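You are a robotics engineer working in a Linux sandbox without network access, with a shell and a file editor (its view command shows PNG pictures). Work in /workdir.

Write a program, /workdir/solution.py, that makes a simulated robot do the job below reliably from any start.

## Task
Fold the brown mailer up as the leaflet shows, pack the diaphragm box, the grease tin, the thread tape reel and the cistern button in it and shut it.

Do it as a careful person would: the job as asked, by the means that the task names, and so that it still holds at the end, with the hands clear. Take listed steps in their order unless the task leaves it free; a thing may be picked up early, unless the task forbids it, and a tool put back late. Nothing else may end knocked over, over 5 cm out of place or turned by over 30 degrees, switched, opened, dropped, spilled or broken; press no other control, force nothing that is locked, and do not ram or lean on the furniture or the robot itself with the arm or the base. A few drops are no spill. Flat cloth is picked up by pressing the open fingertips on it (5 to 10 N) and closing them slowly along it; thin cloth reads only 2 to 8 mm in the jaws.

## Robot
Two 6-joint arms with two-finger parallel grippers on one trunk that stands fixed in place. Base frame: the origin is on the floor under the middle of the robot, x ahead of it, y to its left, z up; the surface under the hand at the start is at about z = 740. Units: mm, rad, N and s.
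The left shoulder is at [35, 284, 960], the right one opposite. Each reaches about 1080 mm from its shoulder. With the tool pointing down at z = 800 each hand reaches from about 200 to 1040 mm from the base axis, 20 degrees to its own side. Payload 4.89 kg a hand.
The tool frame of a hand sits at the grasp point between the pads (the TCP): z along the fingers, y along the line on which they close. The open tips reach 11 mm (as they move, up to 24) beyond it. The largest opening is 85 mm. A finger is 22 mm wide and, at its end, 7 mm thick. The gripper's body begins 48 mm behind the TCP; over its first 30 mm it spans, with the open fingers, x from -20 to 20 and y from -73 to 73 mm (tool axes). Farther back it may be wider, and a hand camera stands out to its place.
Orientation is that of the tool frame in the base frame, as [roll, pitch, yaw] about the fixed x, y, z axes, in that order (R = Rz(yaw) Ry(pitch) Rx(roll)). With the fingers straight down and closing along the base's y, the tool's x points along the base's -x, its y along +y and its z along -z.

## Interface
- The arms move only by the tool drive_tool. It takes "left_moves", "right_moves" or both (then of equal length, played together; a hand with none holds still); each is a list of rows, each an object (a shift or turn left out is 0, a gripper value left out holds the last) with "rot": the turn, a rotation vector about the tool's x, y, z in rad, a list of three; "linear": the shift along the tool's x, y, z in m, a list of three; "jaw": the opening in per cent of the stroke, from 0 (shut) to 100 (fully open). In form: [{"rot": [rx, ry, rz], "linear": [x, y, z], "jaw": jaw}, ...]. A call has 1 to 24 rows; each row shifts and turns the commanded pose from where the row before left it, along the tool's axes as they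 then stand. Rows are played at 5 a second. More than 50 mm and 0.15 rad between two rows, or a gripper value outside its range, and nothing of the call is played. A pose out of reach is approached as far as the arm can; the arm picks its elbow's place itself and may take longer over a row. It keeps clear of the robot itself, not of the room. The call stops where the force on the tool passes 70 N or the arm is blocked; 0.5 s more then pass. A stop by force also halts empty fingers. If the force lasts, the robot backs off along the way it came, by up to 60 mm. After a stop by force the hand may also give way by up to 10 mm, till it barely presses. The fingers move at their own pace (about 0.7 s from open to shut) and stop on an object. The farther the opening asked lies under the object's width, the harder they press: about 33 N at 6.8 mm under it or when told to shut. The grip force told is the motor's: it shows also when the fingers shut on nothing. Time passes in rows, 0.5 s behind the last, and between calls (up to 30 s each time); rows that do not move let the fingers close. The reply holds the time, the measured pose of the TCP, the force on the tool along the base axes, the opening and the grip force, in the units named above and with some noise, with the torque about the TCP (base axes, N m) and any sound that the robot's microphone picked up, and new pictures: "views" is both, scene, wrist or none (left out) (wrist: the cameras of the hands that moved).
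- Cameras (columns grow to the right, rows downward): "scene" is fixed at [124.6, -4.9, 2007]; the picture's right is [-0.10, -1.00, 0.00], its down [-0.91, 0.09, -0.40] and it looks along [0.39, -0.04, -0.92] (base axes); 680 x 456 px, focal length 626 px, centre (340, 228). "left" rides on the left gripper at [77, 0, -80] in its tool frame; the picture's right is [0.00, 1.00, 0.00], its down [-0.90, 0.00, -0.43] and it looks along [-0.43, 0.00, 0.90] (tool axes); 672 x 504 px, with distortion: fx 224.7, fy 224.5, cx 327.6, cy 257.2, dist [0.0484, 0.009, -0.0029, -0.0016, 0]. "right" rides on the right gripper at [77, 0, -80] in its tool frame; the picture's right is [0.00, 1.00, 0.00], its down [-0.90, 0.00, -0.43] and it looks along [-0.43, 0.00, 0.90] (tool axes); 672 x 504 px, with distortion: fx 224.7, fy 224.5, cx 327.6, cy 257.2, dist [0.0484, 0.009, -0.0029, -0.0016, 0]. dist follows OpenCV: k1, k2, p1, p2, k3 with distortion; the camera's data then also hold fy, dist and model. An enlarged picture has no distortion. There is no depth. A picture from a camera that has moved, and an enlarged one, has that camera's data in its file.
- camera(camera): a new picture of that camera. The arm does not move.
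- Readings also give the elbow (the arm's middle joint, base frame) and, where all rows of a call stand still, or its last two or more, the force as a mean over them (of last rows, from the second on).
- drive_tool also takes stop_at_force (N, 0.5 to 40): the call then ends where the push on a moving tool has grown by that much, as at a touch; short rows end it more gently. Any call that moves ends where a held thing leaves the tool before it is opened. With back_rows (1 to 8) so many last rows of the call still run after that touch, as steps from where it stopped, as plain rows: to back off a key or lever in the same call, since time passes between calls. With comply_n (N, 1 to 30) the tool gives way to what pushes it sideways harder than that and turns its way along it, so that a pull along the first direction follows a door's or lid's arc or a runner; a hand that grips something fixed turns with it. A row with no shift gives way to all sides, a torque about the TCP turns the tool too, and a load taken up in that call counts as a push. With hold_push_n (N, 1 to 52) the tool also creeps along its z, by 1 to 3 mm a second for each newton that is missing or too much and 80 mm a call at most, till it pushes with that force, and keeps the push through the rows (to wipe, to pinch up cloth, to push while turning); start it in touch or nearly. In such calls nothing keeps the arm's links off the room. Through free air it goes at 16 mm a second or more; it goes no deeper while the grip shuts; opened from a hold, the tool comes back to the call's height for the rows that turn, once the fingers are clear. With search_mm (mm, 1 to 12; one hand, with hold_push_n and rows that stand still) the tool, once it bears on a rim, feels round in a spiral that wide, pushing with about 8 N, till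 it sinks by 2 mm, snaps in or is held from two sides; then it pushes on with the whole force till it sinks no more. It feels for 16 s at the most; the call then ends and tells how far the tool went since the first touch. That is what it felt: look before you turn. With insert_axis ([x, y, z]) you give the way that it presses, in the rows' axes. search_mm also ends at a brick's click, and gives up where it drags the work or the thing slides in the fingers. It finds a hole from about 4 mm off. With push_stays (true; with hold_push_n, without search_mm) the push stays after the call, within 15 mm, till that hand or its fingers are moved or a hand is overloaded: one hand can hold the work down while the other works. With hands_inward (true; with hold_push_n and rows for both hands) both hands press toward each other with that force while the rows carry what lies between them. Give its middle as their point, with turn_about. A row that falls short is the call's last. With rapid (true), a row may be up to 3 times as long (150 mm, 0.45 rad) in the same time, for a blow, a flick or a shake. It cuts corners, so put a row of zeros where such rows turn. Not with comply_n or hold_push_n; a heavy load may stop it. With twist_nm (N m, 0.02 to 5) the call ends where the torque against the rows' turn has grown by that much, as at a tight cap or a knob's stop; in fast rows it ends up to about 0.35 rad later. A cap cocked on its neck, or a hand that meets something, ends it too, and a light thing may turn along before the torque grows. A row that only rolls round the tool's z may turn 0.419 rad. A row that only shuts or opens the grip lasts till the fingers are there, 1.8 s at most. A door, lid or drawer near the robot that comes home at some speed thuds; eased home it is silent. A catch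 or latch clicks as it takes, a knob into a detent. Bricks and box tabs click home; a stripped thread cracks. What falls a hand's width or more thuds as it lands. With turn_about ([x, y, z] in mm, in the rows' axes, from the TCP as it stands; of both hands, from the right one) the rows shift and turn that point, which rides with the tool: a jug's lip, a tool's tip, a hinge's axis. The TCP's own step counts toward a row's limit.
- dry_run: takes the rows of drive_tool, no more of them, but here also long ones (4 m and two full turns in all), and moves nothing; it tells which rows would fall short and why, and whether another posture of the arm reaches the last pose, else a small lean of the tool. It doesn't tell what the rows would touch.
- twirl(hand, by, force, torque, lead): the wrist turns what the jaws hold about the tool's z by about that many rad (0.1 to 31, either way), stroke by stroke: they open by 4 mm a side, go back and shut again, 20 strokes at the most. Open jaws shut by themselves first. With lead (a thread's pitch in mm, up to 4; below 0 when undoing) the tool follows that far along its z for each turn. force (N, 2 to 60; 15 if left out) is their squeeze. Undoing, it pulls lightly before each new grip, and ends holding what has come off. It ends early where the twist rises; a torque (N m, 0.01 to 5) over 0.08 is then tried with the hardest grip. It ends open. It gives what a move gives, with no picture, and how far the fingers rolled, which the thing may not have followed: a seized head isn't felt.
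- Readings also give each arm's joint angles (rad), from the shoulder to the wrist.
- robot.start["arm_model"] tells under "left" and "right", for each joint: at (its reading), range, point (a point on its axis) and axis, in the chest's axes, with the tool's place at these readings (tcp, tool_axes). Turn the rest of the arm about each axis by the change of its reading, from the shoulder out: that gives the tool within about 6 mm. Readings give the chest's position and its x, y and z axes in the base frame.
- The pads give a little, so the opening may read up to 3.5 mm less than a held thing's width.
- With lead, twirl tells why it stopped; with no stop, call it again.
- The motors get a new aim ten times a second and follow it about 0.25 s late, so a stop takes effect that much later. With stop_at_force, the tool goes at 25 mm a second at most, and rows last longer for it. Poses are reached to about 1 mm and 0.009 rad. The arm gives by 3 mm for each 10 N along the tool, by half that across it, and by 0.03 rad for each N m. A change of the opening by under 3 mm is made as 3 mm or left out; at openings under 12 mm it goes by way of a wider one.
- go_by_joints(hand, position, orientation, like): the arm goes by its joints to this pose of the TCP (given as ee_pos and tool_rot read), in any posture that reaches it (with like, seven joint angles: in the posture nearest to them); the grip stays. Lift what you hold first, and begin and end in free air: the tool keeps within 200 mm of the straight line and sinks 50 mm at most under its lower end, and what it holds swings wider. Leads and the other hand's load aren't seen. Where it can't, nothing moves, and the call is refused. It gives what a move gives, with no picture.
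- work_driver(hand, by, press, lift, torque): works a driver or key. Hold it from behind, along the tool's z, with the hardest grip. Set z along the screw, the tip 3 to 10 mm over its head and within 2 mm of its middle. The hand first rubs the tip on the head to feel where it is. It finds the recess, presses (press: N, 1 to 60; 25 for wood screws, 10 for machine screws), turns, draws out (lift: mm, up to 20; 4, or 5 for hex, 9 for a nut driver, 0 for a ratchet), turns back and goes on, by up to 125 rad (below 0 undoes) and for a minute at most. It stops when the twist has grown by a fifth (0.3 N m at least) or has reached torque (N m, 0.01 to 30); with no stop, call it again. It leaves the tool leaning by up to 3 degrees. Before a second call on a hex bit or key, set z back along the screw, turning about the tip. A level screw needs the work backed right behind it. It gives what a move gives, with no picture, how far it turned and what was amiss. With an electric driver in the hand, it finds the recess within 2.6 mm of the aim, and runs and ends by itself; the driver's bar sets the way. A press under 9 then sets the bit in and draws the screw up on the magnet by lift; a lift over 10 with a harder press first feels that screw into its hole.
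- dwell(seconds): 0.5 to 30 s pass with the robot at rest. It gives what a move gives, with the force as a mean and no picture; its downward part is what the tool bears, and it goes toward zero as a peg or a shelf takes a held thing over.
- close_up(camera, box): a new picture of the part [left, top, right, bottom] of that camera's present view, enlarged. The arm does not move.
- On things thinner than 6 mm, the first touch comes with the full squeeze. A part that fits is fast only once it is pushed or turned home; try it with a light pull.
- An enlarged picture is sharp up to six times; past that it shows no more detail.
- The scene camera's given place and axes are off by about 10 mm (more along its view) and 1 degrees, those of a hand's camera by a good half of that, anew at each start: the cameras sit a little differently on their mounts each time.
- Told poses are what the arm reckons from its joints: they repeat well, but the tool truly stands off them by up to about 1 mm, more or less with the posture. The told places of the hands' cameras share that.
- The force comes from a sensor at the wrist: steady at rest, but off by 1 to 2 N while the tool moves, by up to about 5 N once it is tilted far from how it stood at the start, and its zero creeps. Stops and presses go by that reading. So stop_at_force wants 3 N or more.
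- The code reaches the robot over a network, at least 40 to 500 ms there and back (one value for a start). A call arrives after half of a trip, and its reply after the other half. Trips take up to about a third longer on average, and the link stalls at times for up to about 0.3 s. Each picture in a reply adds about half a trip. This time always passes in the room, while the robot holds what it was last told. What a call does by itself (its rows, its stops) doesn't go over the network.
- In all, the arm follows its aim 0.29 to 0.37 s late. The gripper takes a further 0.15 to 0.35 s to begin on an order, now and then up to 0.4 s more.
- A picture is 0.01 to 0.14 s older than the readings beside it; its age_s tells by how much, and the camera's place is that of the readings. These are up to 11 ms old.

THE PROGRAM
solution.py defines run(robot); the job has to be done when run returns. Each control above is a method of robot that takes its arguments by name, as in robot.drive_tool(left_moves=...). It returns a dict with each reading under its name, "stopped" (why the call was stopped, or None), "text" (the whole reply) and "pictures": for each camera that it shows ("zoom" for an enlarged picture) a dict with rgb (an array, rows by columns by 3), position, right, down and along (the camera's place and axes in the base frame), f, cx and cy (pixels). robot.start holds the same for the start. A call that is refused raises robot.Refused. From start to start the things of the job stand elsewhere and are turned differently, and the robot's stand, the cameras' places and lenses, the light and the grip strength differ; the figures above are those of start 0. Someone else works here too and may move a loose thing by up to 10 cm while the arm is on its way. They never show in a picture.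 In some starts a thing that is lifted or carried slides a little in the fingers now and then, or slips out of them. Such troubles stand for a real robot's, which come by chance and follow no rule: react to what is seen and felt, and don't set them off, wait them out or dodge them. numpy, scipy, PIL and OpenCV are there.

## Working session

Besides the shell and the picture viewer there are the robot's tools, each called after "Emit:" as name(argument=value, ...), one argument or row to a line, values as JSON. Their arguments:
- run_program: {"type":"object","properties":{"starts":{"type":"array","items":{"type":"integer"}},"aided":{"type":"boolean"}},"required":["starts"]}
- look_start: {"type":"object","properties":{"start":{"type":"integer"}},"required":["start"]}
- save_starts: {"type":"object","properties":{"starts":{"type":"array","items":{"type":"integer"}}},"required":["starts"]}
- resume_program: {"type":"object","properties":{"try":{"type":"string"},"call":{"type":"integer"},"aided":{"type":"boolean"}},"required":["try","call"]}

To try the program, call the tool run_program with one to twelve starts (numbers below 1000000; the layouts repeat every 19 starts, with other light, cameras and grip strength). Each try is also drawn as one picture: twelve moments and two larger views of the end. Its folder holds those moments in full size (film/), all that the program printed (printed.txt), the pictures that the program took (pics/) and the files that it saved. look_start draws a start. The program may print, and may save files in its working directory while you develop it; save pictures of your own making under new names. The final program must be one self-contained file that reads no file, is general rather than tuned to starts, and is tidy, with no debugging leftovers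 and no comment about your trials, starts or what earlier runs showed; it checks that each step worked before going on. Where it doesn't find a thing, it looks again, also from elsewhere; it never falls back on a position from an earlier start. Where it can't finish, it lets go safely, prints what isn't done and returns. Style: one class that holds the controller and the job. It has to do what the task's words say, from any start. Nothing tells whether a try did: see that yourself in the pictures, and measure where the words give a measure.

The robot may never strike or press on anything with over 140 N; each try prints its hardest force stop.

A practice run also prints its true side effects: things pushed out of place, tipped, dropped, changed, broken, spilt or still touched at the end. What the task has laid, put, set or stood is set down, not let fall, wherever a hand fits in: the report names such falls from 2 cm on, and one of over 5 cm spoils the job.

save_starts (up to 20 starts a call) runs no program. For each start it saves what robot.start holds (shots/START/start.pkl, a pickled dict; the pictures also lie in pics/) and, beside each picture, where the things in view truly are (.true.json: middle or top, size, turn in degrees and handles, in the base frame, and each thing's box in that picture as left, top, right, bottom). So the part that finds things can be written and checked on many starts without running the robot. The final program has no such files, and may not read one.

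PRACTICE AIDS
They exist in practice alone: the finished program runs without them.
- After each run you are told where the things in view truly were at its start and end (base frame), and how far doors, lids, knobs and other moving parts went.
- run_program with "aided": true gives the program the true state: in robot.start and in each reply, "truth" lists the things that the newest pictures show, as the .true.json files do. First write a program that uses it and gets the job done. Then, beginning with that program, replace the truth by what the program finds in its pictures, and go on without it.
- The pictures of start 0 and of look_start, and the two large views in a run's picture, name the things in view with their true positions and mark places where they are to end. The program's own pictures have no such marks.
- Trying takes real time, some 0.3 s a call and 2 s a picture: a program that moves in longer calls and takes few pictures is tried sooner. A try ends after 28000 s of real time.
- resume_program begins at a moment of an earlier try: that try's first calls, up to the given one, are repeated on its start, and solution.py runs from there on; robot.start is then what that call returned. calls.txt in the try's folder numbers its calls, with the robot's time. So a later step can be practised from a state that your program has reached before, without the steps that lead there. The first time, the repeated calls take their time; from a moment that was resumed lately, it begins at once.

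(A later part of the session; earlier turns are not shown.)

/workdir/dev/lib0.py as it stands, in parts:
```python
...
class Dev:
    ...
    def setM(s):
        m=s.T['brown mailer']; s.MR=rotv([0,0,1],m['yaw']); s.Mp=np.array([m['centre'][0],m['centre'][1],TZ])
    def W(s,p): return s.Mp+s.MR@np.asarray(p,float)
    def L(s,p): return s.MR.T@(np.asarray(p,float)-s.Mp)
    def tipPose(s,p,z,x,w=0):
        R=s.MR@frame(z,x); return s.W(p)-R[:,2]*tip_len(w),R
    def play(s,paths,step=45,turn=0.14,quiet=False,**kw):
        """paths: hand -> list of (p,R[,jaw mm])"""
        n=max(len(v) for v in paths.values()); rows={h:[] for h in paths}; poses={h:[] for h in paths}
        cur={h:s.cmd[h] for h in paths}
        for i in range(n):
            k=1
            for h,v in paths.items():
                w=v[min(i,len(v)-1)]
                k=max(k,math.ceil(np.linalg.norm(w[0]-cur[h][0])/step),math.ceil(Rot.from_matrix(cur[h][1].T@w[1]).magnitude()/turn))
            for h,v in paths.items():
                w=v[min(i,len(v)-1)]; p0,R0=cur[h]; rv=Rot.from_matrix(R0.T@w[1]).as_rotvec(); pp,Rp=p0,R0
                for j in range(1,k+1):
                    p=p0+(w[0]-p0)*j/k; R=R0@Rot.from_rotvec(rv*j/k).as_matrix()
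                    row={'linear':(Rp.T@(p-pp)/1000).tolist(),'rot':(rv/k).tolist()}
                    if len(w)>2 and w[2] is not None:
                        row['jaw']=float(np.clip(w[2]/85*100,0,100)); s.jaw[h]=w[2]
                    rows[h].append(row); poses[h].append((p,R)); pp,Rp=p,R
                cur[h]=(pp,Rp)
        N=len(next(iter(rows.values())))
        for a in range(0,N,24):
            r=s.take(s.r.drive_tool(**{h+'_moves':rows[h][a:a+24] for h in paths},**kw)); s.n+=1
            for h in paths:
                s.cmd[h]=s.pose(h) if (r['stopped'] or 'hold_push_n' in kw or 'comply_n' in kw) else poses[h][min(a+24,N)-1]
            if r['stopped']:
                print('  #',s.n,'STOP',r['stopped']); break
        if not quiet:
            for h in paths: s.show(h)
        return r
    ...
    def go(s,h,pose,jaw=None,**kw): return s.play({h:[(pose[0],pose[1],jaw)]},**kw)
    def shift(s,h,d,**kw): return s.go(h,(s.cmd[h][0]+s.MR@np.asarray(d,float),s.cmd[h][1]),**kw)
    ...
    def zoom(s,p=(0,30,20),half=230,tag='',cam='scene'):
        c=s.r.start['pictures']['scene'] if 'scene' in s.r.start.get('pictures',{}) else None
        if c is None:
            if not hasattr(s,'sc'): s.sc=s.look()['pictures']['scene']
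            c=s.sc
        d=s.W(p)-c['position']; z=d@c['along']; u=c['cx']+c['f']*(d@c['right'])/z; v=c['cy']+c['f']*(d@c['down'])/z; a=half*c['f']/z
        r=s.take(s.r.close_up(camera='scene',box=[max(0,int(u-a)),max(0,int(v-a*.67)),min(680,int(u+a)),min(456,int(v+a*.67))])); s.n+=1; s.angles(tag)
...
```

Emit:
run_program(
  starts=[12],
  aided=true,
)

```text
start 12: the program ran to its end; ended at 26 s after 22 calls; force stops 0; side effects: kit box is still touched; picture: runs/003_start12/film.png
truly, at the start (base frame, mm): brown mailer middle [625.0, 6.0, 741.0], turned -133.0 degrees; diaphragm box middle [695.0, 236.0, 749.0], turned -75.0 degrees; brown mailer inside top [628.0, 3.0, 743.0], turned -133.0 degrees; grease tin middle [573.0, 292.0, 749.0], turned 169.0 degrees; thread tape reel middle [582.0, -243.0, 748.0], turned 117.0 degrees; cistern button middle [707.0, -316.0, 749.0], turned -132.0 degrees; brown mailer right inner wall middle [508.0, -120.0, 741.0], turned to 0.0 degrees (shut 90.0, open 0.0); brown mailer right wall top middle [527.0, -100.0, 741.0], turned to 0.0 degrees (shut 90.0, open 0.0); brown mailer right back ear middle [605.0, -132.0, 741.0], turned to 0.0 degrees (shut 90.0, open 0.0); brown mailer left front ear middle [645.0, 143.0, 741.0], turned to -0.0 degrees (shut 90.0, open 0.0); brown mailer right outer wall middle [545.0, -80.0, 741.0], turned to -0.0 degrees (shut 90.0, open 0.0); brown mailer right lid wing middle [676.0, -177.0, 741.0], turned to 0.0 degrees (shut 90.0, open 0.0); brown mailer right front ear middle [489.0, -24.0, 741.0], turned to -0.0 degrees (shut 90.0, open 0.0); brown mailer front wall middle [566.0, 60.0, 741.0], turned to 0.0 degrees (shut 90.0, open 0.0); brown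 mailer left inner wall middle [742.0, 131.0, 741.0], turned to 0.0 degrees (shut 90.0, open 0.0); brown mailer left wall top middle [724.0, 112.0, 741.0], turned to 0.0 degrees (shut 90.0, open 0.0)
truly, at the end (base frame, mm): brown mailer middle [625.0, 6.0, 741.0], turned -133.0 degrees; diaphragm box middle [695.0, 236.0, 749.0], turned -75.0 degrees; brown mailer inside top [628.0, 3.0, 743.0], turned -133.0 degrees; grease tin middle [573.0, 292.0, 749.0], turned 169.0 degrees; thread tape reel middle [582.0, -243.0, 748.0], turned 117.0 degrees; cistern button middle [707.0, -316.0, 749.0], turned -132.0 degrees; brown mailer right inner wall middle [508.0, -120.0, 741.0], turned to -0.0 degrees (shut 90.0, open 0.0); brown mailer left outer wall middle [705.0, 92.0, 742.0], turned to 0.0 degrees (shut 90.0, open 0.0); brown mailer right wall top middle [527.0, -100.0, 741.0], turned to -0.0 degrees (shut 90.0, open 0.0); brown mailer left wall top middle [724.0, 112.0, 742.0], turned to -0.0 degrees (shut 90.0, open 0.0); brown mailer front wall middle [566.0, 60.0, 742.0], turned to 0.0 degrees (shut 90.0, open 0.0); brown mailer back wall middle [684.0, -49.0, 742.0], turned to 0.0 degrees (shut 90.0, open 0.0); brown mailer right outer wall middle [545.0, -80.0, 741.0], turned to 0.0 degrees (shut 90.0, open 0.0); brown mailer left front ear middle [645.0, 143.0, 742.0], turned to 0.0 degrees (shut 90.0, open 0.0); brown mailer left back ear middle [761.0, 36.0, 742.0], turned to 0.0 degrees (shut 90.0, open 0.0); brown mailer left inner wall middle [742.0, 131.0, 742.0], turned to -0.0 degrees (shut 90.0, open 0.0)
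truly, parts that move: brown mailer right inner wall turns from 90 (shut) to 0 (open) degrees: 0 at the start, 0 to 0 on the way, -0 at the end; brown mailer right wall top turns from 90 (shut) to 0 (open) degrees: 0 at the start, 0 to 0 on the way, -0 at the end; brown mailer right back ear turns from 90 (shut) to 0 (open) degrees: 0 at the start, 0 to 0 on the way, 0 at the end; brown mailer left front ear turns from 90 (shut) to 0 (open) degrees: -0 at the start, -0 to -0 on the way, 0 at the end; brown mailer right outer wall turns from 90 (shut) to 0 (open) degrees: -0 at the start, -0 to -0 on the way, 0 at the end; brown mailer right lid wing turns from 90 (shut) to 0 (open) degrees: 0 at the start, 0 to 0 on the way, 0 at the end; brown mailer right front ear turns from 90 (shut) to 0 (open) degrees: -0 at the start, -0 to -0 on the way, -0 at the end; brown mailer front wall turns from 90 (shut) to 0 (open) degrees: 0 at the start, 0 to 0 on the way, 0 at the end
 0.0, -3.142]
right_force: [-0.6, 0.2, 0.2]
right_torque: [-0.04, -0.07, 0.01]
right_grip_width: 85.1
right_grasp_force: 0.0
right_joint angles: [0.176, 0.042, 0.0, 1.813, 1.855, 1.573, 0.176]
right_elbow: [76.1, -409.9, 1384.9]
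left joints allow a turn about the tool's z of: [0.873, -5.061]
chest position: [-0.1, 0.0, 960.1]
chest axes: [[1.0, 0.0, 0.0001], [0.0, 1.0, 0.0], [-0.0001, 0.0, 1.0]]
stopped in row 1 (left hand): the force on the tool changed by as much as was asked; the commanded pose now lies on the row's line, as far along as the tool got
  #4 t=8.2 l tip [-39.8   0.1   8.4] err [0.  0.  0.1] 0.1 F [1.7 0.2 2.4] w 0.0  
  #5 t=9.2 l tip [-39.8   0.1   8.4] err [0.  0.  0.1] 0.1 F [1.8 0.1 2.2] w 0.0  
  #6 t=10.1 l tip [-39.8   0.1   8.4] err [0.  0.  0.1] 0.1 F [2.3 0.1 2.4] w 0.0  
  #7 t=11.1 l tip [-39.8   0.1   8.3] err [0. 0. 2.] 0.1 F [ 2.3 -1.   6.5] w 0.0  
  #8 t=12.1 l tip [-39.8   0.1   8.2] err [0.  0.  1.9] 0.1 F [ 2.4 -0.8  6.4] w 0.0  
  #9 t=13.0 l tip [-39.8   0.1   8.2] err [0.  0.  1.9] 0.2 F [ 2.7 -0.8  6.5] w 0.0  
  #10 t=15.0 r tip [215.2  -0.4  59.9] err [ 0.3 -0.4 -0.1] 0.2 F [ 0.5 -0.1  0.1] w 0.0  
  #11 t=16.1 r tip [215.1  -0.5  12. ] err [ 0.2 -0.4 -0. ] 0.2 F [-0.1 -0.8  0.7] w 0.0  
  # 12 STOP stopped in row 9 (right hand): the force on the tool changed by as much as was asked; the commanded pose now lies on the row's line, as far along as the tool got
  #12 t=18.4 r tip [ 2.148e+02 -5.000e-01 -1.000e-01] err [0. 0. 0.] 0.0 F [-0.8  0.3  1.8] w 0.0  
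  #13 t=20.0 r tip [ 2.149e+02 -6.000e-01 -1.000e-01] err [ 0.1 -0.1  0. ] 0.0 F [-0.9  0.4  1.1] w 0.0  
  #14 t=21.0 r tip [ 2.149e+02 -6.000e-01 -1.000e-01] err [ 0.1 -0.1 -0.4] 0.0 F [-0.8  0.2  1.3] w 0.0  
  #15 t=21.9 r tip [215.   -0.5   1. ] err [0.2 0.1 0.3] 0.0 F [-1.   0.4  1.1] w 0.0  
  #16 t=22.9 r tip [215.   -0.5   1. ] err [ 0.2  0.1 -0.1] 0.0 F [-1.1  0.3  1.3] w 0.0  
  #17 t=23.9 r tip [215.   -0.5   1. ] err [ 0.2  0.1 -0.5] 0.0 F [-1.1  0.5  0.9] w 0.0  
  #18 t=24.8 r tip [215.1  -0.4   1.7] err [ 0.3  0.1 -0.2] 0.0 F [-0.9  0.7  0.9] w 0.0  
  #19 t=25.9 r tip [215.1  -0.4   1.7] err [ 0.3  0.1 -0.6] 0.0 F [-0.8  0.6  0.6] w 0.0  
  #20 [] ([625.0, 6.0, 741.0], -133.0, 0) BW=0 FW=0 LBE=0 LFE=0 LIW=-0 LOW=0 LWT=-0 RIW=-0 ROW=0 RWT=-0
  #21 [] ([625.0, 6.0, 741.0], -133.0, 0) BW=0 FW=0 LBE=0 LFE=0 LIW=-0 LOW=0 LWT=-0 RIW=-0 ROW=0 RWT=-0
  #22 [] ([625.0, 6.0, 741.0], -133.0, 0) BW=0 FW=0 LBE=0 LFE=0 LIW=-0 LOW=0 LWT=-0 RIW=-0 ROW=0 RWT=-0
```

```bash
cd /workdir
cat > dev/e2.py <<'E'
def run(robot):
    d=Dev(robot); d.setM()
    zl=[math.sin(.6),0.,-math.cos(.6)]
    d.go('left',d.tipPose([-55,10,60],zl,[-1,0,0]),jaw=0,quiet=True)
    d.go('left',d.tipPose([-55,10,15],zl,[-1,0,0]),quiet=True)
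    d.shift('left',[0,0,-20],stop_at_force=5,step=3,quiet=True)
    d.shift('left',[0,0,-5])
    # right: narrow side of the fingers against the front wall's edge
    zr=[0,math.sin(.0),-math.cos(.0)]; xr=[0,-1,0]
    P=lambda y,z:d.tipPose([35,y,z],zr,xr)
    d.go('right',P(-122,60),jaw=0,quiet=True)
    d.go('right',P(-122,8),quiet=True)
    d.shift('right',[0,0,-14],stop_at_force=3,step=1.5)
    d.shift('right',[0,0,0.6])
    d.shift('right',[0,12,0],stop_at_force=3,step=0.7)
    d.shift('right',[0,0.5,0])
    p0=d.L(d.cmd['right'][0]);R=d.cmd['right'][1]
    def arc(a):
        a=math.radians(a); return d.W(p0+[0,48*(1-math.cos(a))-1.5*math.sin(a),48*math.sin(a)]),R
    for a0,a1 in((0,10),(10,25),(25,45)):
        d.play({'right':[arc(a) for a in np.linspace(a0,a1,6)[1:]]})
        d.zoom(tag=f'arc {a1}')
    d.shift('right',[0,-25,0]); d.zoom(tag='released')
E
cat dev/lib0.py dev/e2.py > solution.py
```

```text
(no output)
```

Emit:
run_program(
  starts=[9],
  aided=true,
)

```text
start 9: the program ran to its end; ended at 26 s after 18 calls; force stops 0; side effects: kit box is still touched; picture: runs/004_start9/film.png
truly, at the start (base frame, mm): brown mailer middle [571.0, 46.0, 741.0], turned -69.0 degrees; diaphragm box middle [614.0, 321.0, 749.0], turned -30.0 degrees; brown mailer inside top [574.0, 48.0, 743.0], turned -69.0 degrees; grease tin middle [705.0, 270.0, 749.0], turned 15.0 degrees; thread tape reel middle [571.0, -238.0, 748.0], turned -128.0 degrees; cistern button middle [740.0, -180.0, 749.0], turned 111.0 degrees; brown mailer right inner wall middle [632.0, -114.0, 741.0], turned to 0.0 degrees (shut 90.0, open 0.0); brown mailer right wall top middle [622.0, -89.0, 741.0], turned to 0.0 degrees (shut 90.0, open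 0.0); brown mailer right front ear middle [537.0, -89.0, 741.0], turned to -0.0 degrees (shut 90.0, open 0.0); brown mailer right outer wall middle [613.0, -64.0, 741.0], turned to 0.0 degrees (shut 90.0, open 0.0); brown mailer right back ear middle [685.0, -32.0, 741.0], turned to 0.0 degrees (shut 90.0, open 0.0); brown mailer left back ear middle [604.0, 181.0, 741.0], turned to 0.0 degrees (shut 90.0, open 0.0); brown mailer left inner wall middle [509.0, 207.0, 741.0], turned to 0.0 degrees (shut 90.0, open 0.0); brown mailer left lid wing middle [686.0, 196.0, 741.0], turned to 0.0 degrees (shut 90.0, open 0.0); brown mailer left wall top middle [519.0, 182.0, 741.0], turned to 0.0 degrees (shut 90.0, open 0.0); brown mailer left outer wall middle [529.0, 156.0, 741.0], turned to 0.0 degrees (shut 90.0, open 0.0)
truly, at the end (base frame, mm): brown mailer middle [576.0, 48.0, 741.0], turned -67.0 degrees; diaphragm box middle [614.0, 321.0, 749.0], turned -30.0 degrees; brown mailer inside top [580.0, 49.0, 743.0], turned -67.0 degrees; grease tin middle [705.0, 270.0, 749.0], turned 15.0 degrees; thread tape reel middle [571.0, -238.0, 748.0], turned -128.0 degrees; cistern button middle [740.0, -180.0, 749.0], turned 111.0 degrees; brown mailer left outer wall middle [530.0, 156.0, 742.0], turned to 0.0 degrees (shut 90.0, open 0.0); brown mailer front wall middle [503.0, 17.0, 742.0], turned to 0.0 degrees (shut 90.0, open 0.0); brown mailer left wall top middle [520.0, 181.0, 742.0], turned to -0.0 degrees (shut 90.0, open 0.0); brown mailer left back ear middle [605.0, 184.0, 742.0], turned to 0.0 degrees (shut 90.0, open 0.0); brown mailer left front ear middle [459.0, 122.0, 742.0], turned to 0.0 degrees (shut 90.0, open 0.0); brown mailer back wall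 middle [651.0, 80.0, 741.0], turned to 0.0 degrees (shut 90.0, open 0.0); brown mailer left inner wall middle [509.0, 206.0, 742.0], turned to -0.0 degrees (shut 90.0, open 0.0); brown mailer right front ear middle [548.0, -88.0, 742.0], turned to 0.0 degrees (shut 90.0, open 0.0); brown mailer left lid wing middle [686.0, 202.0, 742.0], turned to 0.0 degrees (shut 90.0, open 0.0); brown mailer right outer wall middle [622.0, -60.0, 742.0], turned to 0.0 degrees (shut 90.0, open 0.0)
truly, parts that move: brown mailer right inner wall turns from 90 (shut) to 0 (open) degrees: 0 at the start, 0 to 0 on the way, 0 at the end; brown mailer right wall top turns from 90 (shut) to 0 (open) degrees: 0 at the start, 0 to 0 on the way, 0 at the end; brown mailer right front ear turns from 90 (shut) to 0 (open) degrees: -0 at the start, -0 to -0 on the way, 0 at the end; brown mailer right outer wall turns from 90 (shut) to 0 (open) degrees: 0 at the start, 0 to 0 on the way, 0 at the end; brown mailer right back ear turns from 90 (shut) to 0 (open) degrees: 0 at the start, 0 to 0 on the way, 0 at the end; brown mailer left back ear turns from 90 (shut) to 0 (open) degrees: 0 at the start, 0 to 0 on the way, 0 at the end; brown mailer left inner wall turns from 90 (shut) to 0 (open) degrees: 0 at the start, 0 to 0 on the way, -0 at the end; brown mailer left lid wing turns from 90 (shut) to 0 (open) degrees: 0 at the start, 0 to 0 on the way, 0 at the end
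  # 3 STOP stopped in row 5 (left hand): the force on the tool changed by as much as was asked; the commanded pose now lies on the row's line, as far along as the tool got
  #4 t=6.4 l tip [-54.9   9.9   8.3] err [-0.  -0.1  4.6] 0.3 F [-0.9 -1.4 10.5] w 0.0  
  # 7 STOP stopped in row 8 (right hand): the force on the tool changed by as much as was asked; the commanded pose now lies on the row's line, as far along as the tool got
  #7 t=12.2 r tip [  35.1 -121.8   -0.3] err [0. 0. 0.] 0.0 F [ 0.3  0.7 -0.1] w 0.0  
  #8 t=13.2 r tip [  35.1 -121.7   -0.3] err [ 0.   0.1 -0.6] 0.0 F [0.2 0.6 0.1] w 0.0  
  #9 t=17.6 r tip [  35.5 -109.1    0.2] err [ 0.4  0.7 -0.1] 0.0 F [ 0.2  0.2 -0.8] w 0.0  
  #10 t=18.6 r tip [  35.5 -108.9    0.2] err [ 0.5  0.4 -0.1] 0.0 F [-0.   0.5 -0.7] w 0.0  
  #11 t=20.4 r tip [  35.1 -107.6    8.6] err [-0.   1.2 -0. ] 0.1 F [-0.6  0.1 -0.7] w 0.0  
  #12 [arc 10] ([576.0, 48.0, 741.0], -67.0, 0) BW=0 FW=0 LBE=0 LFE=0 LIW=-0 LLW=0 LOW=0 LWT=-0 RFE=0 ROW=0
  #13 t=22.5 r tip [  35.1 -104.7   20.8] err [0.  0.7 0.2] 0.1 F [-0.6  0.3 -0.4] w 0.0  
  #14 [arc 25] ([576.0, 48.0, 741.0], -67.0, 0) BW=0 FW=0 LBE=0 LFE=0 LIW=-0 LLW=0 LOW=0 LWT=-0 RFE=0 ROW=0
  #15 t=24.6 r tip [ 34.7 -95.5  34.5] err [-0.4  0.8  0.3] 0.0 F [-0.4 -0.3 -0.5] w 0.0  
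  #16 [arc 45] ([576.0, 48.0, 741.0], -67.0, 0) BW=0 FW=0 LBE=0 LFE=0 LIW=-0 LLW=0 LOW=0 LWT=-0 RFE=0 ROW=0
  #17 t=26.0 r tip [  35.5 -120.2   34.2] err [ 0.4  1.1 -0. ] 0.1 F [0.8 0.8 0.3] w 0.0  
  #18 [released] ([576.0, 48.0, 741.0], -67.0, 0) BW=0 FW=0 LBE=0 LFE=0 LIW=-0 LLW=0 LOW=0 LWT=-0 RFE=0 ROW=0
```

```bash
cd /workdir; sed -i "s/print('  #',s.n,'STOP',r\['stopped'\])/print('  #',s.n,'STOP',r['stopped'][:75])/" dev/lib0.py
sed -i 's/d.tipPose(\[-55,10,60\],zl,\[-1,0,0\]),jaw=0/d.tipPose([-55,0,60],zl,[-1,0,0],70),jaw=70/; s/d.tipPose(\[-55,10,15\],zl,\[-1,0,0\])/d.tipPose([-55,0,15],zl,[-1,0,0],70)/; s/\[0,0,-5\]/[0,0,-8]/' dev/e2.py; cat dev/lib0.py dev/e2.py > solution.py
```

```text
(no output)
```

Emit:
run_program(
  starts=[9],
  aided=true,
)

```text
start 9: the program ran to its end; ended at 25 s after 18 calls; force stops 0; side effects: kit box is still touched; picture: runs/005_start9/film.png
truly, at the start (base frame, mm): brown mailer middle [571.0, 46.0, 741.0], turned -69.0 degrees; diaphragm box middle [614.0, 321.0, 749.0], turned -30.0 degrees; brown mailer inside top [574.0, 48.0, 743.0], turned -69.0 degrees; grease tin middle [705.0, 270.0, 749.0], turned 15.0 degrees; thread tape reel middle [571.0, -238.0, 748.0], turned -128.0 degrees; cistern button middle [740.0, -180.0, 749.0], turned 111.0 degrees; brown mailer right inner wall middle [632.0, -114.0, 741.0], turned to 0.0 degrees (shut 90.0, open 0.0); brown mailer right wall top middle [622.0, -89.0, 741.0], turned to 0.0 degrees (shut 90.0, open 0.0); brown mailer right front ear middle [537.0, -89.0, 741.0], turned to -0.0 degrees (shut 90.0, open 0.0); brown mailer right outer wall middle [613.0, -64.0, 741.0], turned to 0.0 degrees (shut 90.0, open 0.0); brown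 mailer right back ear middle [685.0, -32.0, 741.0], turned to 0.0 degrees (shut 90.0, open 0.0); brown mailer left back ear middle [604.0, 181.0, 741.0], turned to 0.0 degrees (shut 90.0, open 0.0); brown mailer left inner wall middle [509.0, 207.0, 741.0], turned to 0.0 degrees (shut 90.0, open 0.0); brown mailer left lid wing middle [686.0, 196.0, 741.0], turned to 0.0 degrees (shut 90.0, open 0.0); brown mailer left wall top middle [519.0, 182.0, 741.0], turned to 0.0 degrees (shut 90.0, open 0.0); brown mailer left outer wall middle [529.0, 156.0, 741.0], turned to 0.0 degrees (shut 90.0, open 0.0)
truly, at the end (base frame, mm): brown mailer middle [572.0, 47.0, 741.0], turned -69.0 degrees; diaphragm box middle [614.0, 321.0, 749.0], turned -30.0 degrees; brown mailer inside top [575.0, 48.0, 743.0], turned -69.0 degrees; grease tin middle [705.0, 270.0, 749.0], turned 15.0 degrees; thread tape reel middle [571.0, -238.0, 748.0], turned -128.0 degrees; cistern button middle [740.0, -180.0, 749.0], turned 111.0 degrees; brown mailer left outer wall middle [529.0, 156.0, 742.0], turned to 0.0 degrees (shut 90.0, open 0.0); brown mailer front wall middle [497.0, 17.0, 742.0], turned to 0.0 degrees (shut 90.0, open 0.0); brown mailer left wall top middle [519.0, 182.0, 742.0], turned to -0.0 degrees (shut 90.0, open 0.0); brown mailer left front ear middle [456.0, 124.0, 742.0], turned to 0.0 degrees (shut 90.0, open 0.0); brown mailer left back ear middle [604.0, 182.0, 742.0], turned to 0.0 degrees (shut 90.0, open 0.0); brown mailer back wall middle [647.0, 76.0, 742.0], turned to 0.0 degrees (shut 90.0, open 0.0); brown mailer right front ear middle [539.0, -89.0, 742.0], turned to 0.0 degrees (shut 90.0, open 0.0); brown mailer left inner wall middle [509.0,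 207.0, 742.0], turned to -0.0 degrees (shut 90.0, open 0.0); brown mailer right outer wall middle [614.0, -63.0, 742.0], turned to 0.0 degrees (shut 90.0, open 0.0); brown mailer left lid wing middle [686.0, 198.0, 742.0], turned to 0.0 degrees (shut 90.0, open 0.0)
truly, parts that move: brown mailer right inner wall turns from 90 (shut) to 0 (open) degrees: 0 at the start, 0 to 0 on the way, 0 at the end; brown mailer right wall top turns from 90 (shut) to 0 (open) degrees: 0 at the start, 0 to 0 on the way, -0 at the end; brown mailer right front ear turns from 90 (shut) to 0 (open) degrees: -0 at the start, -0 to -0 on the way, 0 at the end; brown mailer right outer wall turns from 90 (shut) to 0 (open) degrees: 0 at the start, 0 to 0 on the way, 0 at the end; brown mailer right back ear turns from 90 (shut) to 0 (open) degrees: 0 at the start, 0 to 0 on the way, 0 at the end; brown mailer left back ear turns from 90 (shut) to 0 (open) degrees: 0 at the start, 0 to 0 on the way, 0 at the end; brown mailer left inner wall turns from 90 (shut) to 0 (open) degrees: 0 at the start, 0 to 0 on the way, -0 at the end; brown mailer left lid wing turns from 90 (shut) to 0 (open) degrees: 0 at the start, 0 to 0 on the way, 0 at the end
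  # 3 STOP stopped in row 5 (left hand): the force on the tool changed by as much as w
  #4 t=6.4 l tip [-55.3   1.    8.2] err [0.  0.3 7. ] 0.3 F [-0.8 -0.9 16.8] w 72.0  
  # 7 STOP stopped in row 8 (right hand): the force on the tool changed by as much as 
  #7 t=12.2 r tip [  34.7 -121.8   -0.4] err [0. 0. 0.] 0.0 F [-0.   1.1 -0.4] w 0.0  
  #8 t=13.2 r tip [  34.6 -121.8   -0.4] err [-0.1  0.  -0.6] 0.0 F [-0.2  0.9 -0.3] w 0.0  
  # 9 STOP stopped in row 12 (right hand): the force on the tool changed by as much as
  #9 t=16.3 r tip [  35.2 -115.3    0.3] err [0. 0. 0.] 0.0 F [-0.2  0.1 -0.4] w 0.0  
  #10 t=17.3 r tip [  35.2 -115.4    0.3] err [ 0.1 -0.6  0. ] 0.1 F [-0.1  0.  -0.3] w 0.0  
  #11 t=19.1 r tip [  35.5 -114.5    8.4] err [ 0.3 -0.2 -0.2] 0.1 F [-0.1  0.6 -1.1] w 0.0  
  #12 [arc 10] ([571.0, 47.0, 741.0], -69.0, 0) BW=0 FW=0 LBE=0 LFE=0 LIW=-0 LOW=0 LWT=-0 RFE=0 ROW=0 RWT=-0
  #13 t=21.2 r tip [  34.6 -111.1   20.8] err [-0.6 -0.2  0.2] 0.0 F [-0.   0.2 -0.6] w 0.0  
  #14 [arc 25] ([571.0, 47.0, 741.0], -69.0, 0) BW=0 FW=0 LBE=0 LFE=0 LIW=-0 LOW=0 LWT=-0 RFE=0 ROW=0 RWT=-0
  #15 t=23.3 r tip [  35.  -102.1   34.2] err [-0.2 -0.4 -0. ] 0.0 F [ 0.1 -0.  -1.2] w 0.0  
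  #16 [arc 45] ([571.0, 47.0, 741.0], -69.0, 0) BW=0 FW=0 LBE=0 LFE=0 LIW=-0 LOW=0 LWT=-0 RFE=0 ROW=0 RWT=-0
  #17 t=24.6 r tip [  35.2 -127.3   34.3] err [-0.  -0.6  0.1] 0.2 F [-0.   0.5 -0.1] w 0.0  
  #18 [released] ([572.0, 47.0, 741.0], -69.0, 0) BW=0 FW=0 LBE=0 LFE=0 LIW=-0 LLW=0 LOW=0 LWT=-0 RFE=0 ROW=0
```

```bash
cd /workdir; cat > dev/e2.py <<'E'
def run(robot):
    d=Dev(robot); d.setM()
    zl=[math.sin(.6),0.,-math.cos(.6)]
    d.go('left',d.tipPose([-55,0,60],zl,[-1,0,0],70),jaw=70,quiet=True)
    d.go('left',d.tipPose([-55,0,15],zl,[-1,0,0],70),quiet=True)
    d.shift('left',[0,0,-20],stop_at_force=5,step=3,quiet=True)
    d.shift('left',[0,0,-12])
    zr=[0,math.sin(.0),-math.cos(.0)]; xr=[0,-1,0]
    P=lambda y,z:d.tipPose([25,y,z],zr,xr)
    d.go('right',P(-122,60),jaw=0,quiet=True)
    d.go('right',P(-122,8),quiet=True)
    d.shift('right',[0,0,-14],stop_at_force=3,step=1.5,quiet=True)
    d.shift('right',[0,0,0.6],quiet=True)
    d.shift('right',[0,12,0],stop_at_force=3,step=0.7)
    for i in range(3): d.shift('right',[0,0.5,0])
    p0=d.L(d.cmd['right'][0]);R=d.cmd['right'][1]
    def arc(a):
        a=math.radians(a); return d.W(p0+[0,48*(1-math.cos(a))-1.5*math.sin(a),48*math.sin(a)]),R
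    for a0,a1 in((0,3),(3,10),(10,25),(25,45)):
        d.play({'right':[arc(a) for a in np.linspace(a0,a1,6)[1:]]})
        d.zoom(tag=f'arc {a1}')
    d.shift('right',[0,-25,0]); d.zoom(tag='released')
E
cat dev/lib0.py dev/e2.py > solution.py
```

```text
(no output)
```

Emit:
run_program(
  starts=[9],
  aided=true,
)

```text
start 9: the program ran to its end; ended at 32 s after 22 calls; force stops 0; side effects: kit box is still touched; picture: runs/006_start9/film.png
truly, at the start (base frame, mm): brown mailer middle [571.0, 46.0, 741.0], turned -69.0 degrees; diaphragm box middle [614.0, 321.0, 749.0], turned -30.0 degrees; brown mailer inside top [574.0, 48.0, 743.0], turned -69.0 degrees; grease tin middle [705.0, 270.0, 749.0], turned 15.0 degrees; thread tape reel middle [571.0, -238.0, 748.0], turned -128.0 degrees; cistern button middle [740.0, -180.0, 749.0], turned 111.0 degrees; brown mailer right inner wall middle [632.0, -114.0, 741.0], turned to 0.0 degrees (shut 90.0, open 0.0); brown mailer right wall top middle [622.0, -89.0, 741.0], turned to 0.0 degrees (shut 90.0, open 0.0); brown mailer right front ear middle [537.0, -89.0, 741.0], turned to -0.0 degrees (shut 90.0, open 0.0); brown mailer right outer wall middle [613.0, -64.0, 741.0], turned to 0.0 degrees (shut 90.0, open 0.0); brown mailer right back ear middle [685.0, -32.0, 741.0], turned to 0.0 degrees (shut 90.0, open 0.0); brown mailer left back ear middle [604.0, 181.0, 741.0], turned to 0.0 degrees (shut 90.0, open 0.0); brown mailer left inner wall middle [509.0, 207.0, 741.0], turned to 0.0 degrees (shut 90.0, open 0.0); brown mailer left lid wing middle [686.0, 196.0, 741.0], turned to 0.0 degrees (shut 90.0, open 0.0); brown mailer left wall top middle [519.0, 182.0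, 741.0], turned to 0.0 degrees (shut 90.0, open 0.0); brown mailer left outer wall middle [529.0, 156.0, 741.0], turned to 0.0 degrees (shut 90.0, open 0.0)
truly, at the end (base frame, mm): brown mailer middle [573.0, 47.0, 741.0], turned -69.0 degrees; diaphragm box middle [614.0, 321.0, 749.0], turned -30.0 degrees; brown mailer inside top [576.0, 48.0, 743.0], turned -69.0 degrees; grease tin middle [705.0, 270.0, 749.0], turned 15.0 degrees; thread tape reel middle [571.0, -238.0, 748.0], turned -128.0 degrees; cistern button middle [740.0, -180.0, 749.0], turned 111.0 degrees; brown mailer left outer wall middle [530.0, 156.0, 742.0], turned to 0.0 degrees (shut 90.0, open 0.0); brown mailer front wall middle [498.0, 18.0, 742.0], turned to 0.0 degrees (shut 90.0, open 0.0); brown mailer left wall top middle [520.0, 182.0, 742.0], turned to -0.0 degrees (shut 90.0, open 0.0); brown mailer left front ear middle [457.0, 125.0, 742.0], turned to 0.0 degrees (shut 90.0, open 0.0); brown mailer left back ear middle [605.0, 182.0, 742.0], turned to 0.0 degrees (shut 90.0, open 0.0); brown mailer back wall middle [648.0, 76.0, 742.0], turned to 0.0 degrees (shut 90.0, open 0.0); brown mailer left inner wall middle [510.0, 207.0, 742.0], turned to -0.0 degrees (shut 90.0, open 0.0); brown mailer right front ear middle [540.0, -89.0, 742.0], turned to 0.0 degrees (shut 90.0, open 0.0); brown mailer left lid wing middle [687.0, 198.0, 742.0], turned to -0.0 degrees (shut 90.0, open 0.0); brown mailer right outer wall middle [615.0, -63.0, 742.0], turned to 0.0 degrees (shut 90.0, open 0.0)
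truly, parts that move: brown mailer right inner wall turns from 90 (shut) to 0 (open) degrees: 0 at the start, 0 to 0 on the way, 0 at the end; brown mailer right wall top turns from 90 (shut) to 0 (open) degrees: 0 at the start, 0 to 0 on the way, 0 at the end; brown mailer right front ear turns from 90 (shut) to 0 (open) degrees: -0 at the start, -0 to -0 on the way, 0 at the end; brown mailer right outer wall turns from 90 (shut) to 0 (open) degrees: 0 at the start, 0 to 0 on the way, 0 at the end; brown mailer right back ear turns from 90 (shut) to 0 (open) degrees: 0 at the start, 0 to 0 on the way, 0 at the end; brown mailer left back ear turns from 90 (shut) to 0 (open) degrees: 0 at the start, 0 to 0 on the way, 0 at the end; brown mailer left inner wall turns from 90 (shut) to 0 (open) degrees: 0 at the start, 0 to 0 on the way, -0 at the end; brown mailer left lid wing turns from 90 (shut) to 0 (open) degrees: 0 at the start, 0 to 0 on the way, -0 at the end
  # 3 STOP stopped in row 5 (left hand): the force on the tool changed by as much as w
  #4 t=7.2 l tip [-55.3   0.9   8.1] err [ 0.   0.3 10.9] 0.4 F [-1.5 -0.2 27.4] w 72.0  
  # 7 STOP stopped in row 8 (right hand): the force on the tool changed by as much as 
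  # 9 STOP stopped in row 11 (right hand): the force on the tool changed by as much as
  #9 t=18.7 r tip [  24.4 -115.6   -0. ] err [0. 0. 0.] 0.0 F [ 0.   0.4 -0.1] w 0.0  
  #10 t=19.7 r tip [  24.5 -115.6   -0. ] err [ 0.1 -0.5  0. ] 0.0 F [0.4 0.4 0. ] w 0.0  
  #11 t=20.7 r tip [  25.1 -114.7   -0. ] err [ 0.7 -0.1  0. ] 0.1 F [0. 0. 0.] w 0.0  
  #12 t=21.7 r tip [  25.1 -114.7   -0. ] err [ 0.7 -0.6  0. ] 0.1 F [-0.   0.2 -0.2] w 0.0  
  #13 t=23.5 r tip [  24.4 -113.4    2.3] err [-0.   0.7 -0.2] 0.0 F [-0.   0.2 -0.8] w 0.0  
  #14 [arc 3] ([573.0, 47.0, 741.0], -69.0, 0) BW=0 FW=0 LBE=0 LFE=0 LIW=-0 LLW=0 LOW=0 LWT=-0 RFE=0 ROW=0
  #15 t=25.6 r tip [  24.3 -113.7    8.4] err [-0.1 -0.1  0.1] 0.0 F [-0.6  0.2 -0.7] w 0.0  
  #16 [arc 10] ([573.0, 47.0, 741.0], -69.0, 0) BW=0 FW=0 LBE=0 LFE=0 LIW=-0 LLW=0 LOW=0 LWT=-0 RFE=0 ROW=0
  #17 t=27.7 r tip [  24.5 -110.1   21.1] err [0.1 0.1 0.8] 0.0 F [ 0.3  0.7 -1. ] w 0.0  
  #18 [arc 25] ([573.0, 47.0, 741.0], -69.0, 0) BW=0 FW=0 LBE=0 LFE=0 LIW=-0 LLW=0 LOW=0 LWT=-0 RFE=0 ROW=0
  #19 t=29.8 r tip [  24.6 -101.3   34.6] err [ 0.1 -0.2  0.7] 0.0 F [-0.1  0.1 -1.3] w 0.0  
  #20 [arc 45] ([573.0, 47.0, 741.0], -69.0, 0) BW=0 FW=0 LBE=0 LFE=0 LIW=-0 LLW=0 LOW=0 LWT=-0 RFE=0 ROW=0
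  #21 t=31.1 r tip [  24.4 -126.2   34.1] err [-0.  -0.1  0.2] 0.0 F [ 1.   0.9 -0.5] w 0.0  
  #22 [released] ([573.0, 47.0, 741.0], -69.0, 0) BW=0 FW=0 LBE=0 LFE=0 LIW=-0 LLW=-0 LOW=0 LWT=-0 RFE=0 ROW=0
```

```bash
cd /workdir; head -c 600 runs/006_start9/calls.txt; ls -l --time-style=full-iso runs/006_start9/pics runs/006_start9 | cut -c30- | head -20; cat > dev/e2.py <<'E'
import time
def run(robot):
    t0=time.time()
    d=Dev(robot); d.setM()
    zl=[math.sin(.6),0.,-math.cos(.6)]
    d.go('left',d.tipPose([-55,0,60],zl,[-1,0,0],70),jaw=70,quiet=True)
    d.go('left',d.tipPose([-55,0,15],zl,[-1,0,0],70),quiet=True)
    d.shift('left',[0,0,-20],stop_at_force=5,step=3,quiet=True)
    d.shift('left',[0,0,-8],quiet=True)
    zr=[0,math.sin(.0),-math.cos(.0)]; xr=[0,-1,0]
    P=lambda y,z:d.tipPose([25,y,z],zr,xr)
    d.go('right',P(-120,60),jaw=0,quiet=True)
    d.go('right',P(-120,8),quiet=True)
    d.shift('right',[0,0,-14],stop_at_force=3,step=1.5,quiet=True)
    d.shift('right',[0,0,0.4],quiet=True)
    p0=d.L(d.cmd['right'][0]);R=d.cmd['right'][1]; p0[1]=-115.3
    def arc(a,e):
        a=math.radians(a); return d.W(p0+[0,e+48*(1-math.cos(a))-1.5*math.sin(a),48*math.sin(a)]),R
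    print(time.time()-t0)
    d.play({'right':[arc(0,-1),arc(0,1.5)]+[arc(a,1.5+a*0.1) for a in (2,5,10,15,20,25,30)]})
    print(time.time()-t0)
    d.zoom(tag='30')
    print(time.time()-t0)
    d.play({'right':[arc(a,4.5) for a in (40,50,60)]})
    d.zoom(tag='60')
    d.shift('right',[0,-35,0]); d.zoom(tag='released')
    print(time.time()-t0)
E
cat dev/lib0.py dev/e2.py > solution.py
```

```text
1 2.7 s drive_tool
2 3.8 s drive_tool
3 5.4 s drive_tool
4 7.2 s drive_tool
5 10.3 s drive_tool
6 11.5 s drive_tool
7 13.8 s drive_tool
8 15.7 s drive_tool
9 18.7 s drive_tool
10 19.7 s drive_tool
11 20.7 s drive_tool
12 21.7 s drive_tool
13 23.5 s drive_tool
14 23.7 s close_up
15 25.6 s drive_tool
16 25.8 s close_up
17 27.7 s drive_tool
18 27.9 s close_up
19 29.8 s drive_tool
20 30.0 s close_up
21 31.1 s drive_tool
22 31.3 s close_up


439 1970-01-01 00:00:00.000000000 +0000 calls.txt
096 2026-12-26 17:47:07.300292371 +0000 film
442 1970-01-01 00:00:00.000000000 +0000 film.png
096 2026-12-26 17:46:32.691832530 +0000 pics
720 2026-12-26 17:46:32.700290912 +0000 printed.txt
605 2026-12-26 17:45:21.179002090 +0000 solution.py



68 1970-01-01 00:00:00.000000000 +0000 000_left.json
14 1970-01-01 00:00:00.000000000 +0000 000_left.png
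71 1970-01-01 00:00:00.000000000 +0000 000_right.json
19 1970-01-01 00:00:00.000000000 +0000 000_right.png
95 1970-01-01 00:00:00.000000000 +0000 000_scene.json
41 1970-01-01 00:00:00.000000000 +0000 000_scene.png
97 1970-01-01 00:00:00.000000000 +0000 017_zoom.json
36 1970-01-01 00:00:00.000000000 +0000 017_zoom.png
96 1970-01-01 00:00:00.000000000 +0000 020_zoom.json
```

Emit:
run_program(
  starts=[9],
  aided=true,
)

```text
start 9: the program ran to its end; ended at 19 s after 14 calls; force stops 0; side effects: kit box is still touched; picture: runs/007_start9/film.png
truly, at the start (base frame, mm): brown mailer middle [571.0, 46.0, 741.0], turned -69.0 degrees; diaphragm box middle [614.0, 321.0, 749.0], turned -30.0 degrees; brown mailer inside top [574.0, 48.0, 743.0], turned -69.0 degrees; grease tin middle [705.0, 270.0, 749.0], turned 15.0 degrees; thread tape reel middle [571.0, -238.0, 748.0], turned -128.0 degrees; cistern button middle [740.0, -180.0, 749.0], turned 111.0 degrees; brown mailer right inner wall middle [632.0, -114.0, 741.0], turned to 0.0 degrees (shut 90.0, open 0.0); brown mailer right wall top middle [622.0, -89.0, 741.0], turned to 0.0 degrees (shut 90.0, open 0.0); brown mailer right front ear middle [537.0, -89.0, 741.0], turned to -0.0 degrees (shut 90.0, open 0.0); brown mailer right outer wall middle [613.0, -64.0, 741.0], turned to 0.0 degrees (shut 90.0, open 0.0); brown mailer right back ear middle [685.0, -32.0, 741.0], turned to 0.0 degrees (shut 90.0, open 0.0); brown mailer left back ear middle [604.0, 181.0, 741.0], turned to 0.0 degrees (shut 90.0, open 0.0); brown mailer left inner wall middle [509.0, 207.0, 741.0], turned to 0.0 degrees (shut 90.0, open 0.0); brown mailer left lid wing middle [686.0, 196.0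, 741.0], turned to 0.0 degrees (shut 90.0, open 0.0); brown mailer left wall top middle [519.0, 182.0, 741.0], turned to 0.0 degrees (shut 90.0, open 0.0); brown mailer left outer wall middle [529.0, 156.0, 741.0], turned to 0.0 degrees (shut 90.0, open 0.0)
truly, at the end (base frame, mm): brown mailer middle [572.0, 47.0, 741.0], turned -68.0 degrees; diaphragm box middle [614.0, 321.0, 749.0], turned -30.0 degrees; brown mailer inside top [576.0, 48.0, 743.0], turned -68.0 degrees; grease tin middle [705.0, 270.0, 749.0], turned 15.0 degrees; thread tape reel middle [571.0, -238.0, 748.0], turned -128.0 degrees; cistern button middle [740.0, -180.0, 749.0], turned 111.0 degrees; brown mailer left outer wall middle [529.0, 156.0, 742.0], turned to 0.0 degrees (shut 90.0, open 0.0); brown mailer front wall middle [498.0, 17.0, 742.0], turned to 1.2 degrees (shut 90.0, open 0.0); brown mailer left wall top middle [519.0, 181.0, 742.0], turned to -0.0 degrees (shut 90.0, open 0.0); brown mailer left front ear middle [457.0, 124.0, 742.0], turned to 0.0 degrees (shut 90.0, open 0.0); brown mailer left back ear middle [604.0, 182.0, 742.0], turned to 0.0 degrees (shut 90.0, open 0.0); brown mailer back wall middle [647.0, 77.0, 741.0], turned to 0.0 degrees (shut 90.0, open 0.0); brown mailer left inner wall middle [509.0, 206.0, 742.0], turned to -0.0 degrees (shut 90.0, open 0.0); brown mailer right front ear middle [541.0, -89.0, 742.0], turned to -0.0 degrees (shut 90.0, open 0.0); brown mailer left lid wing middle [686.0, 199.0, 742.0], turned to 0.0 degrees (shut 90.0, open 0.0); brown mailer right outer wall middle [616.0, -62.0, 742.0], turned to 0.0 degrees (shut 90.0, open 0.0)
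truly, parts that move: brown mailer right inner wall turns from 90 (shut) to 0 (open) degrees: 0 at the start, 0 to 0 on the way, 0 at the end; brown mailer right wall top turns from 90 (shut) to 0 (open) degrees: 0 at the start, 0 to 0 on the way, -0 at the end; brown mailer right front ear turns from 90 (shut) to 0 (open) degrees: -0 at the start, -0 to -0 on the way, -0 at the end; brown mailer right outer wall turns from 90 (shut) to 0 (open) degrees: 0 at the start, 0 to 0 on the way, 0 at the end; brown mailer right back ear turns from 90 (shut) to 0 (open) degrees: 0 at the start, 0 to 0 on the way, 0 at the end; brown mailer left back ear turns from 90 (shut) to 0 (open) degrees: 0 at the start, 0 to 0 on the way, 0 at the end; brown mailer left inner wall turns from 90 (shut) to 0 (open) degrees: 0 at the start, 0 to 0 on the way, -0 at the end; brown mailer left lid wing turns from 90 (shut) to 0 (open) degrees: 0 at the start, 0 to 0 on the way, 0 at the end
  # 3 STOP stopped in row 5 (left hand): the force on the tool changed by as much as w
  # 7 STOP stopped in row 8 (right hand): the force on the tool changed by as much as 
28.38000726699829
  #9 t=16.0 r tip [  24.4 -105.1   23.5] err [-0.2  0.1 -0.6] 0.0 F [ 0.2  0.  -0.8] w 0.0  
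36.273459911346436
  #10 [30] ([572.0, 47.0, 741.0], -68.0, 0) BW=0 FW=1 LBE=0 LFE=0 LIW=-0 LLW=0 LOW=0 LWT=-0 RFE=0 ROW=0
37.9349250793457
  #11 t=17.7 r tip [ 25.2 -88.1  41.3] err [ 0.5  0.1 -0.4] 0.1 F [0.7 0.1 0.1] w 0.0  
  #12 [60] ([572.0, 47.0, 741.0], -68.0, 0) BW=0 FW=1 LBE=0 LFE=0 LIW=-0 LOW=0 LWT=-0 RFE=0 ROW=0 RWT=-0
  #13 t=19.1 r tip [  24.7 -122.6   41.7] err [-0.   0.5  0. ] 0.1 F [0.8 0.3 0. ] w 0.0  
  #14 [released] ([572.0, 47.0, 741.0], -68.0, 0) BW=0 FW=1 LBE=0 LFE=0 LIW=-0 LLW=0 LOW=0 LWT=-0 RFE=-0 ROW=0
48.44801330566406
```

```bash
cd /workdir; ls runs/007_start9/film; python3 -c "
from PIL import Image
print(Image.open('runs/007_start9/film.png').size)"
```

```text
00_0s.png
01_0s.png
02_5s.png
03_5s.png
04_5s.png
05_12s.png
06_12s.png
07_18s.png
08_18s.png
09_18s.png
10_19s.png
11_19s.png
(1280, 1000)
```

View /workdir/runs/007_start9/film.png

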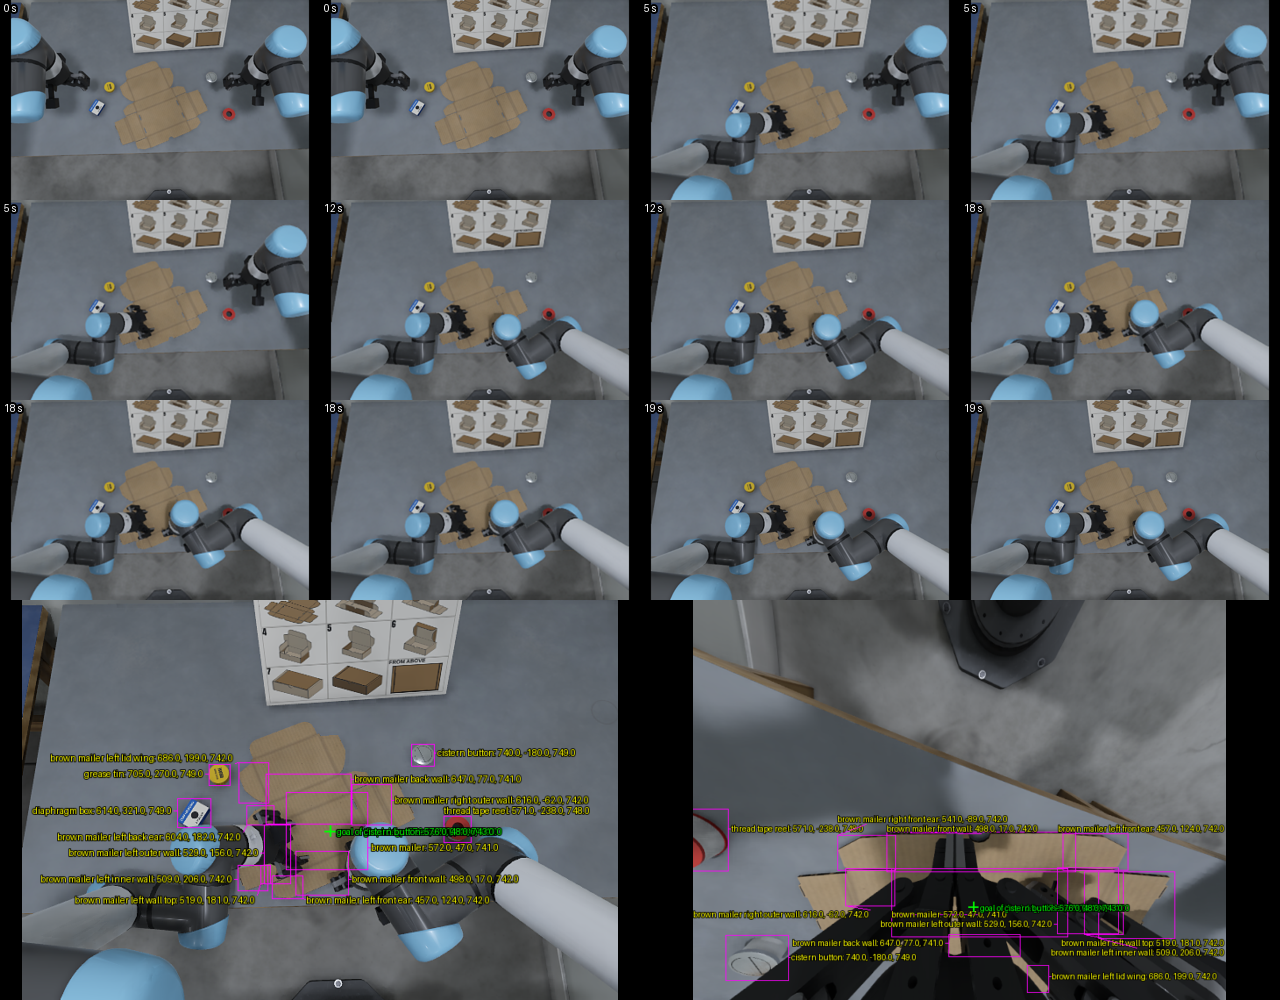

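```bash
cd /workdir
cat > dev/topdown.py <<'E'
import pickle,numpy as np,cv2
def proj(c,P):
    d=P-c['position']; z=d@c['along']; x=(d@c['right'])/z; y=(d@c['down'])/z
    if 'dist' in c:
        k1,k2,p1,p2,k3=c['dist']; r2=x*x+y*y; g=1+k1*r2+k2*r2*r2
        x,y=x*g+2*p1*x*y+p2*(r2+2*x*x),y*g+p1*(r2+2*y*y)+2*p2*x*y
    u=c['cx']+c['f']*x; v=c['cy']+c.get('fy',c['f'])*y
    u[z<=0]=-1; return u,v
if __name__=='__main__':
    S=3.5; xs=np.arange(1300,300,-S); ys=np.arange(700,-700,-S)
    X,Y=np.meshgrid(xs,ys,indexing='ij'); P=np.stack([X,Y,np.full_like(X,740)],-1)
    ims=[]
    for s in range(19):
        c=pickle.load(open(f'shots/{s}/start.pkl','rb'))['pictures']['scene']
        u,v=proj(c,P); im=cv2.remap(c['rgb'],u.astype('f4'),v.astype('f4'),cv2.INTER_LINEAR)[...,::-1].copy()
        for x in range(400,1300,200): cv2.line(im,(0,int((1300-x)/S)),(12,int((1300-x)/S)),(0,255,255)); cv2.putText(im,str(x),(12,int((1300-x)/S)+4),0,.35,(0,255,255))
        for x in range(400,1300,200):
            for y in range(-600,700,200): cv2.circle(im,(int((700-y)/S),int((1300-x)/S)),1,(0,255,255))
        cv2.putText(im,str(s),(360,20),0,.7,(0,255,0),2); ims.append(im)
    ims.append(ims[0]*0)
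    cv2.imwrite('/tmp/td.png',np.vstack([np.hstack(ims[i*5:i*5+5]) for i in range(4)]))
E
python3 dev/topdown.py
```

```text
(no output)
```

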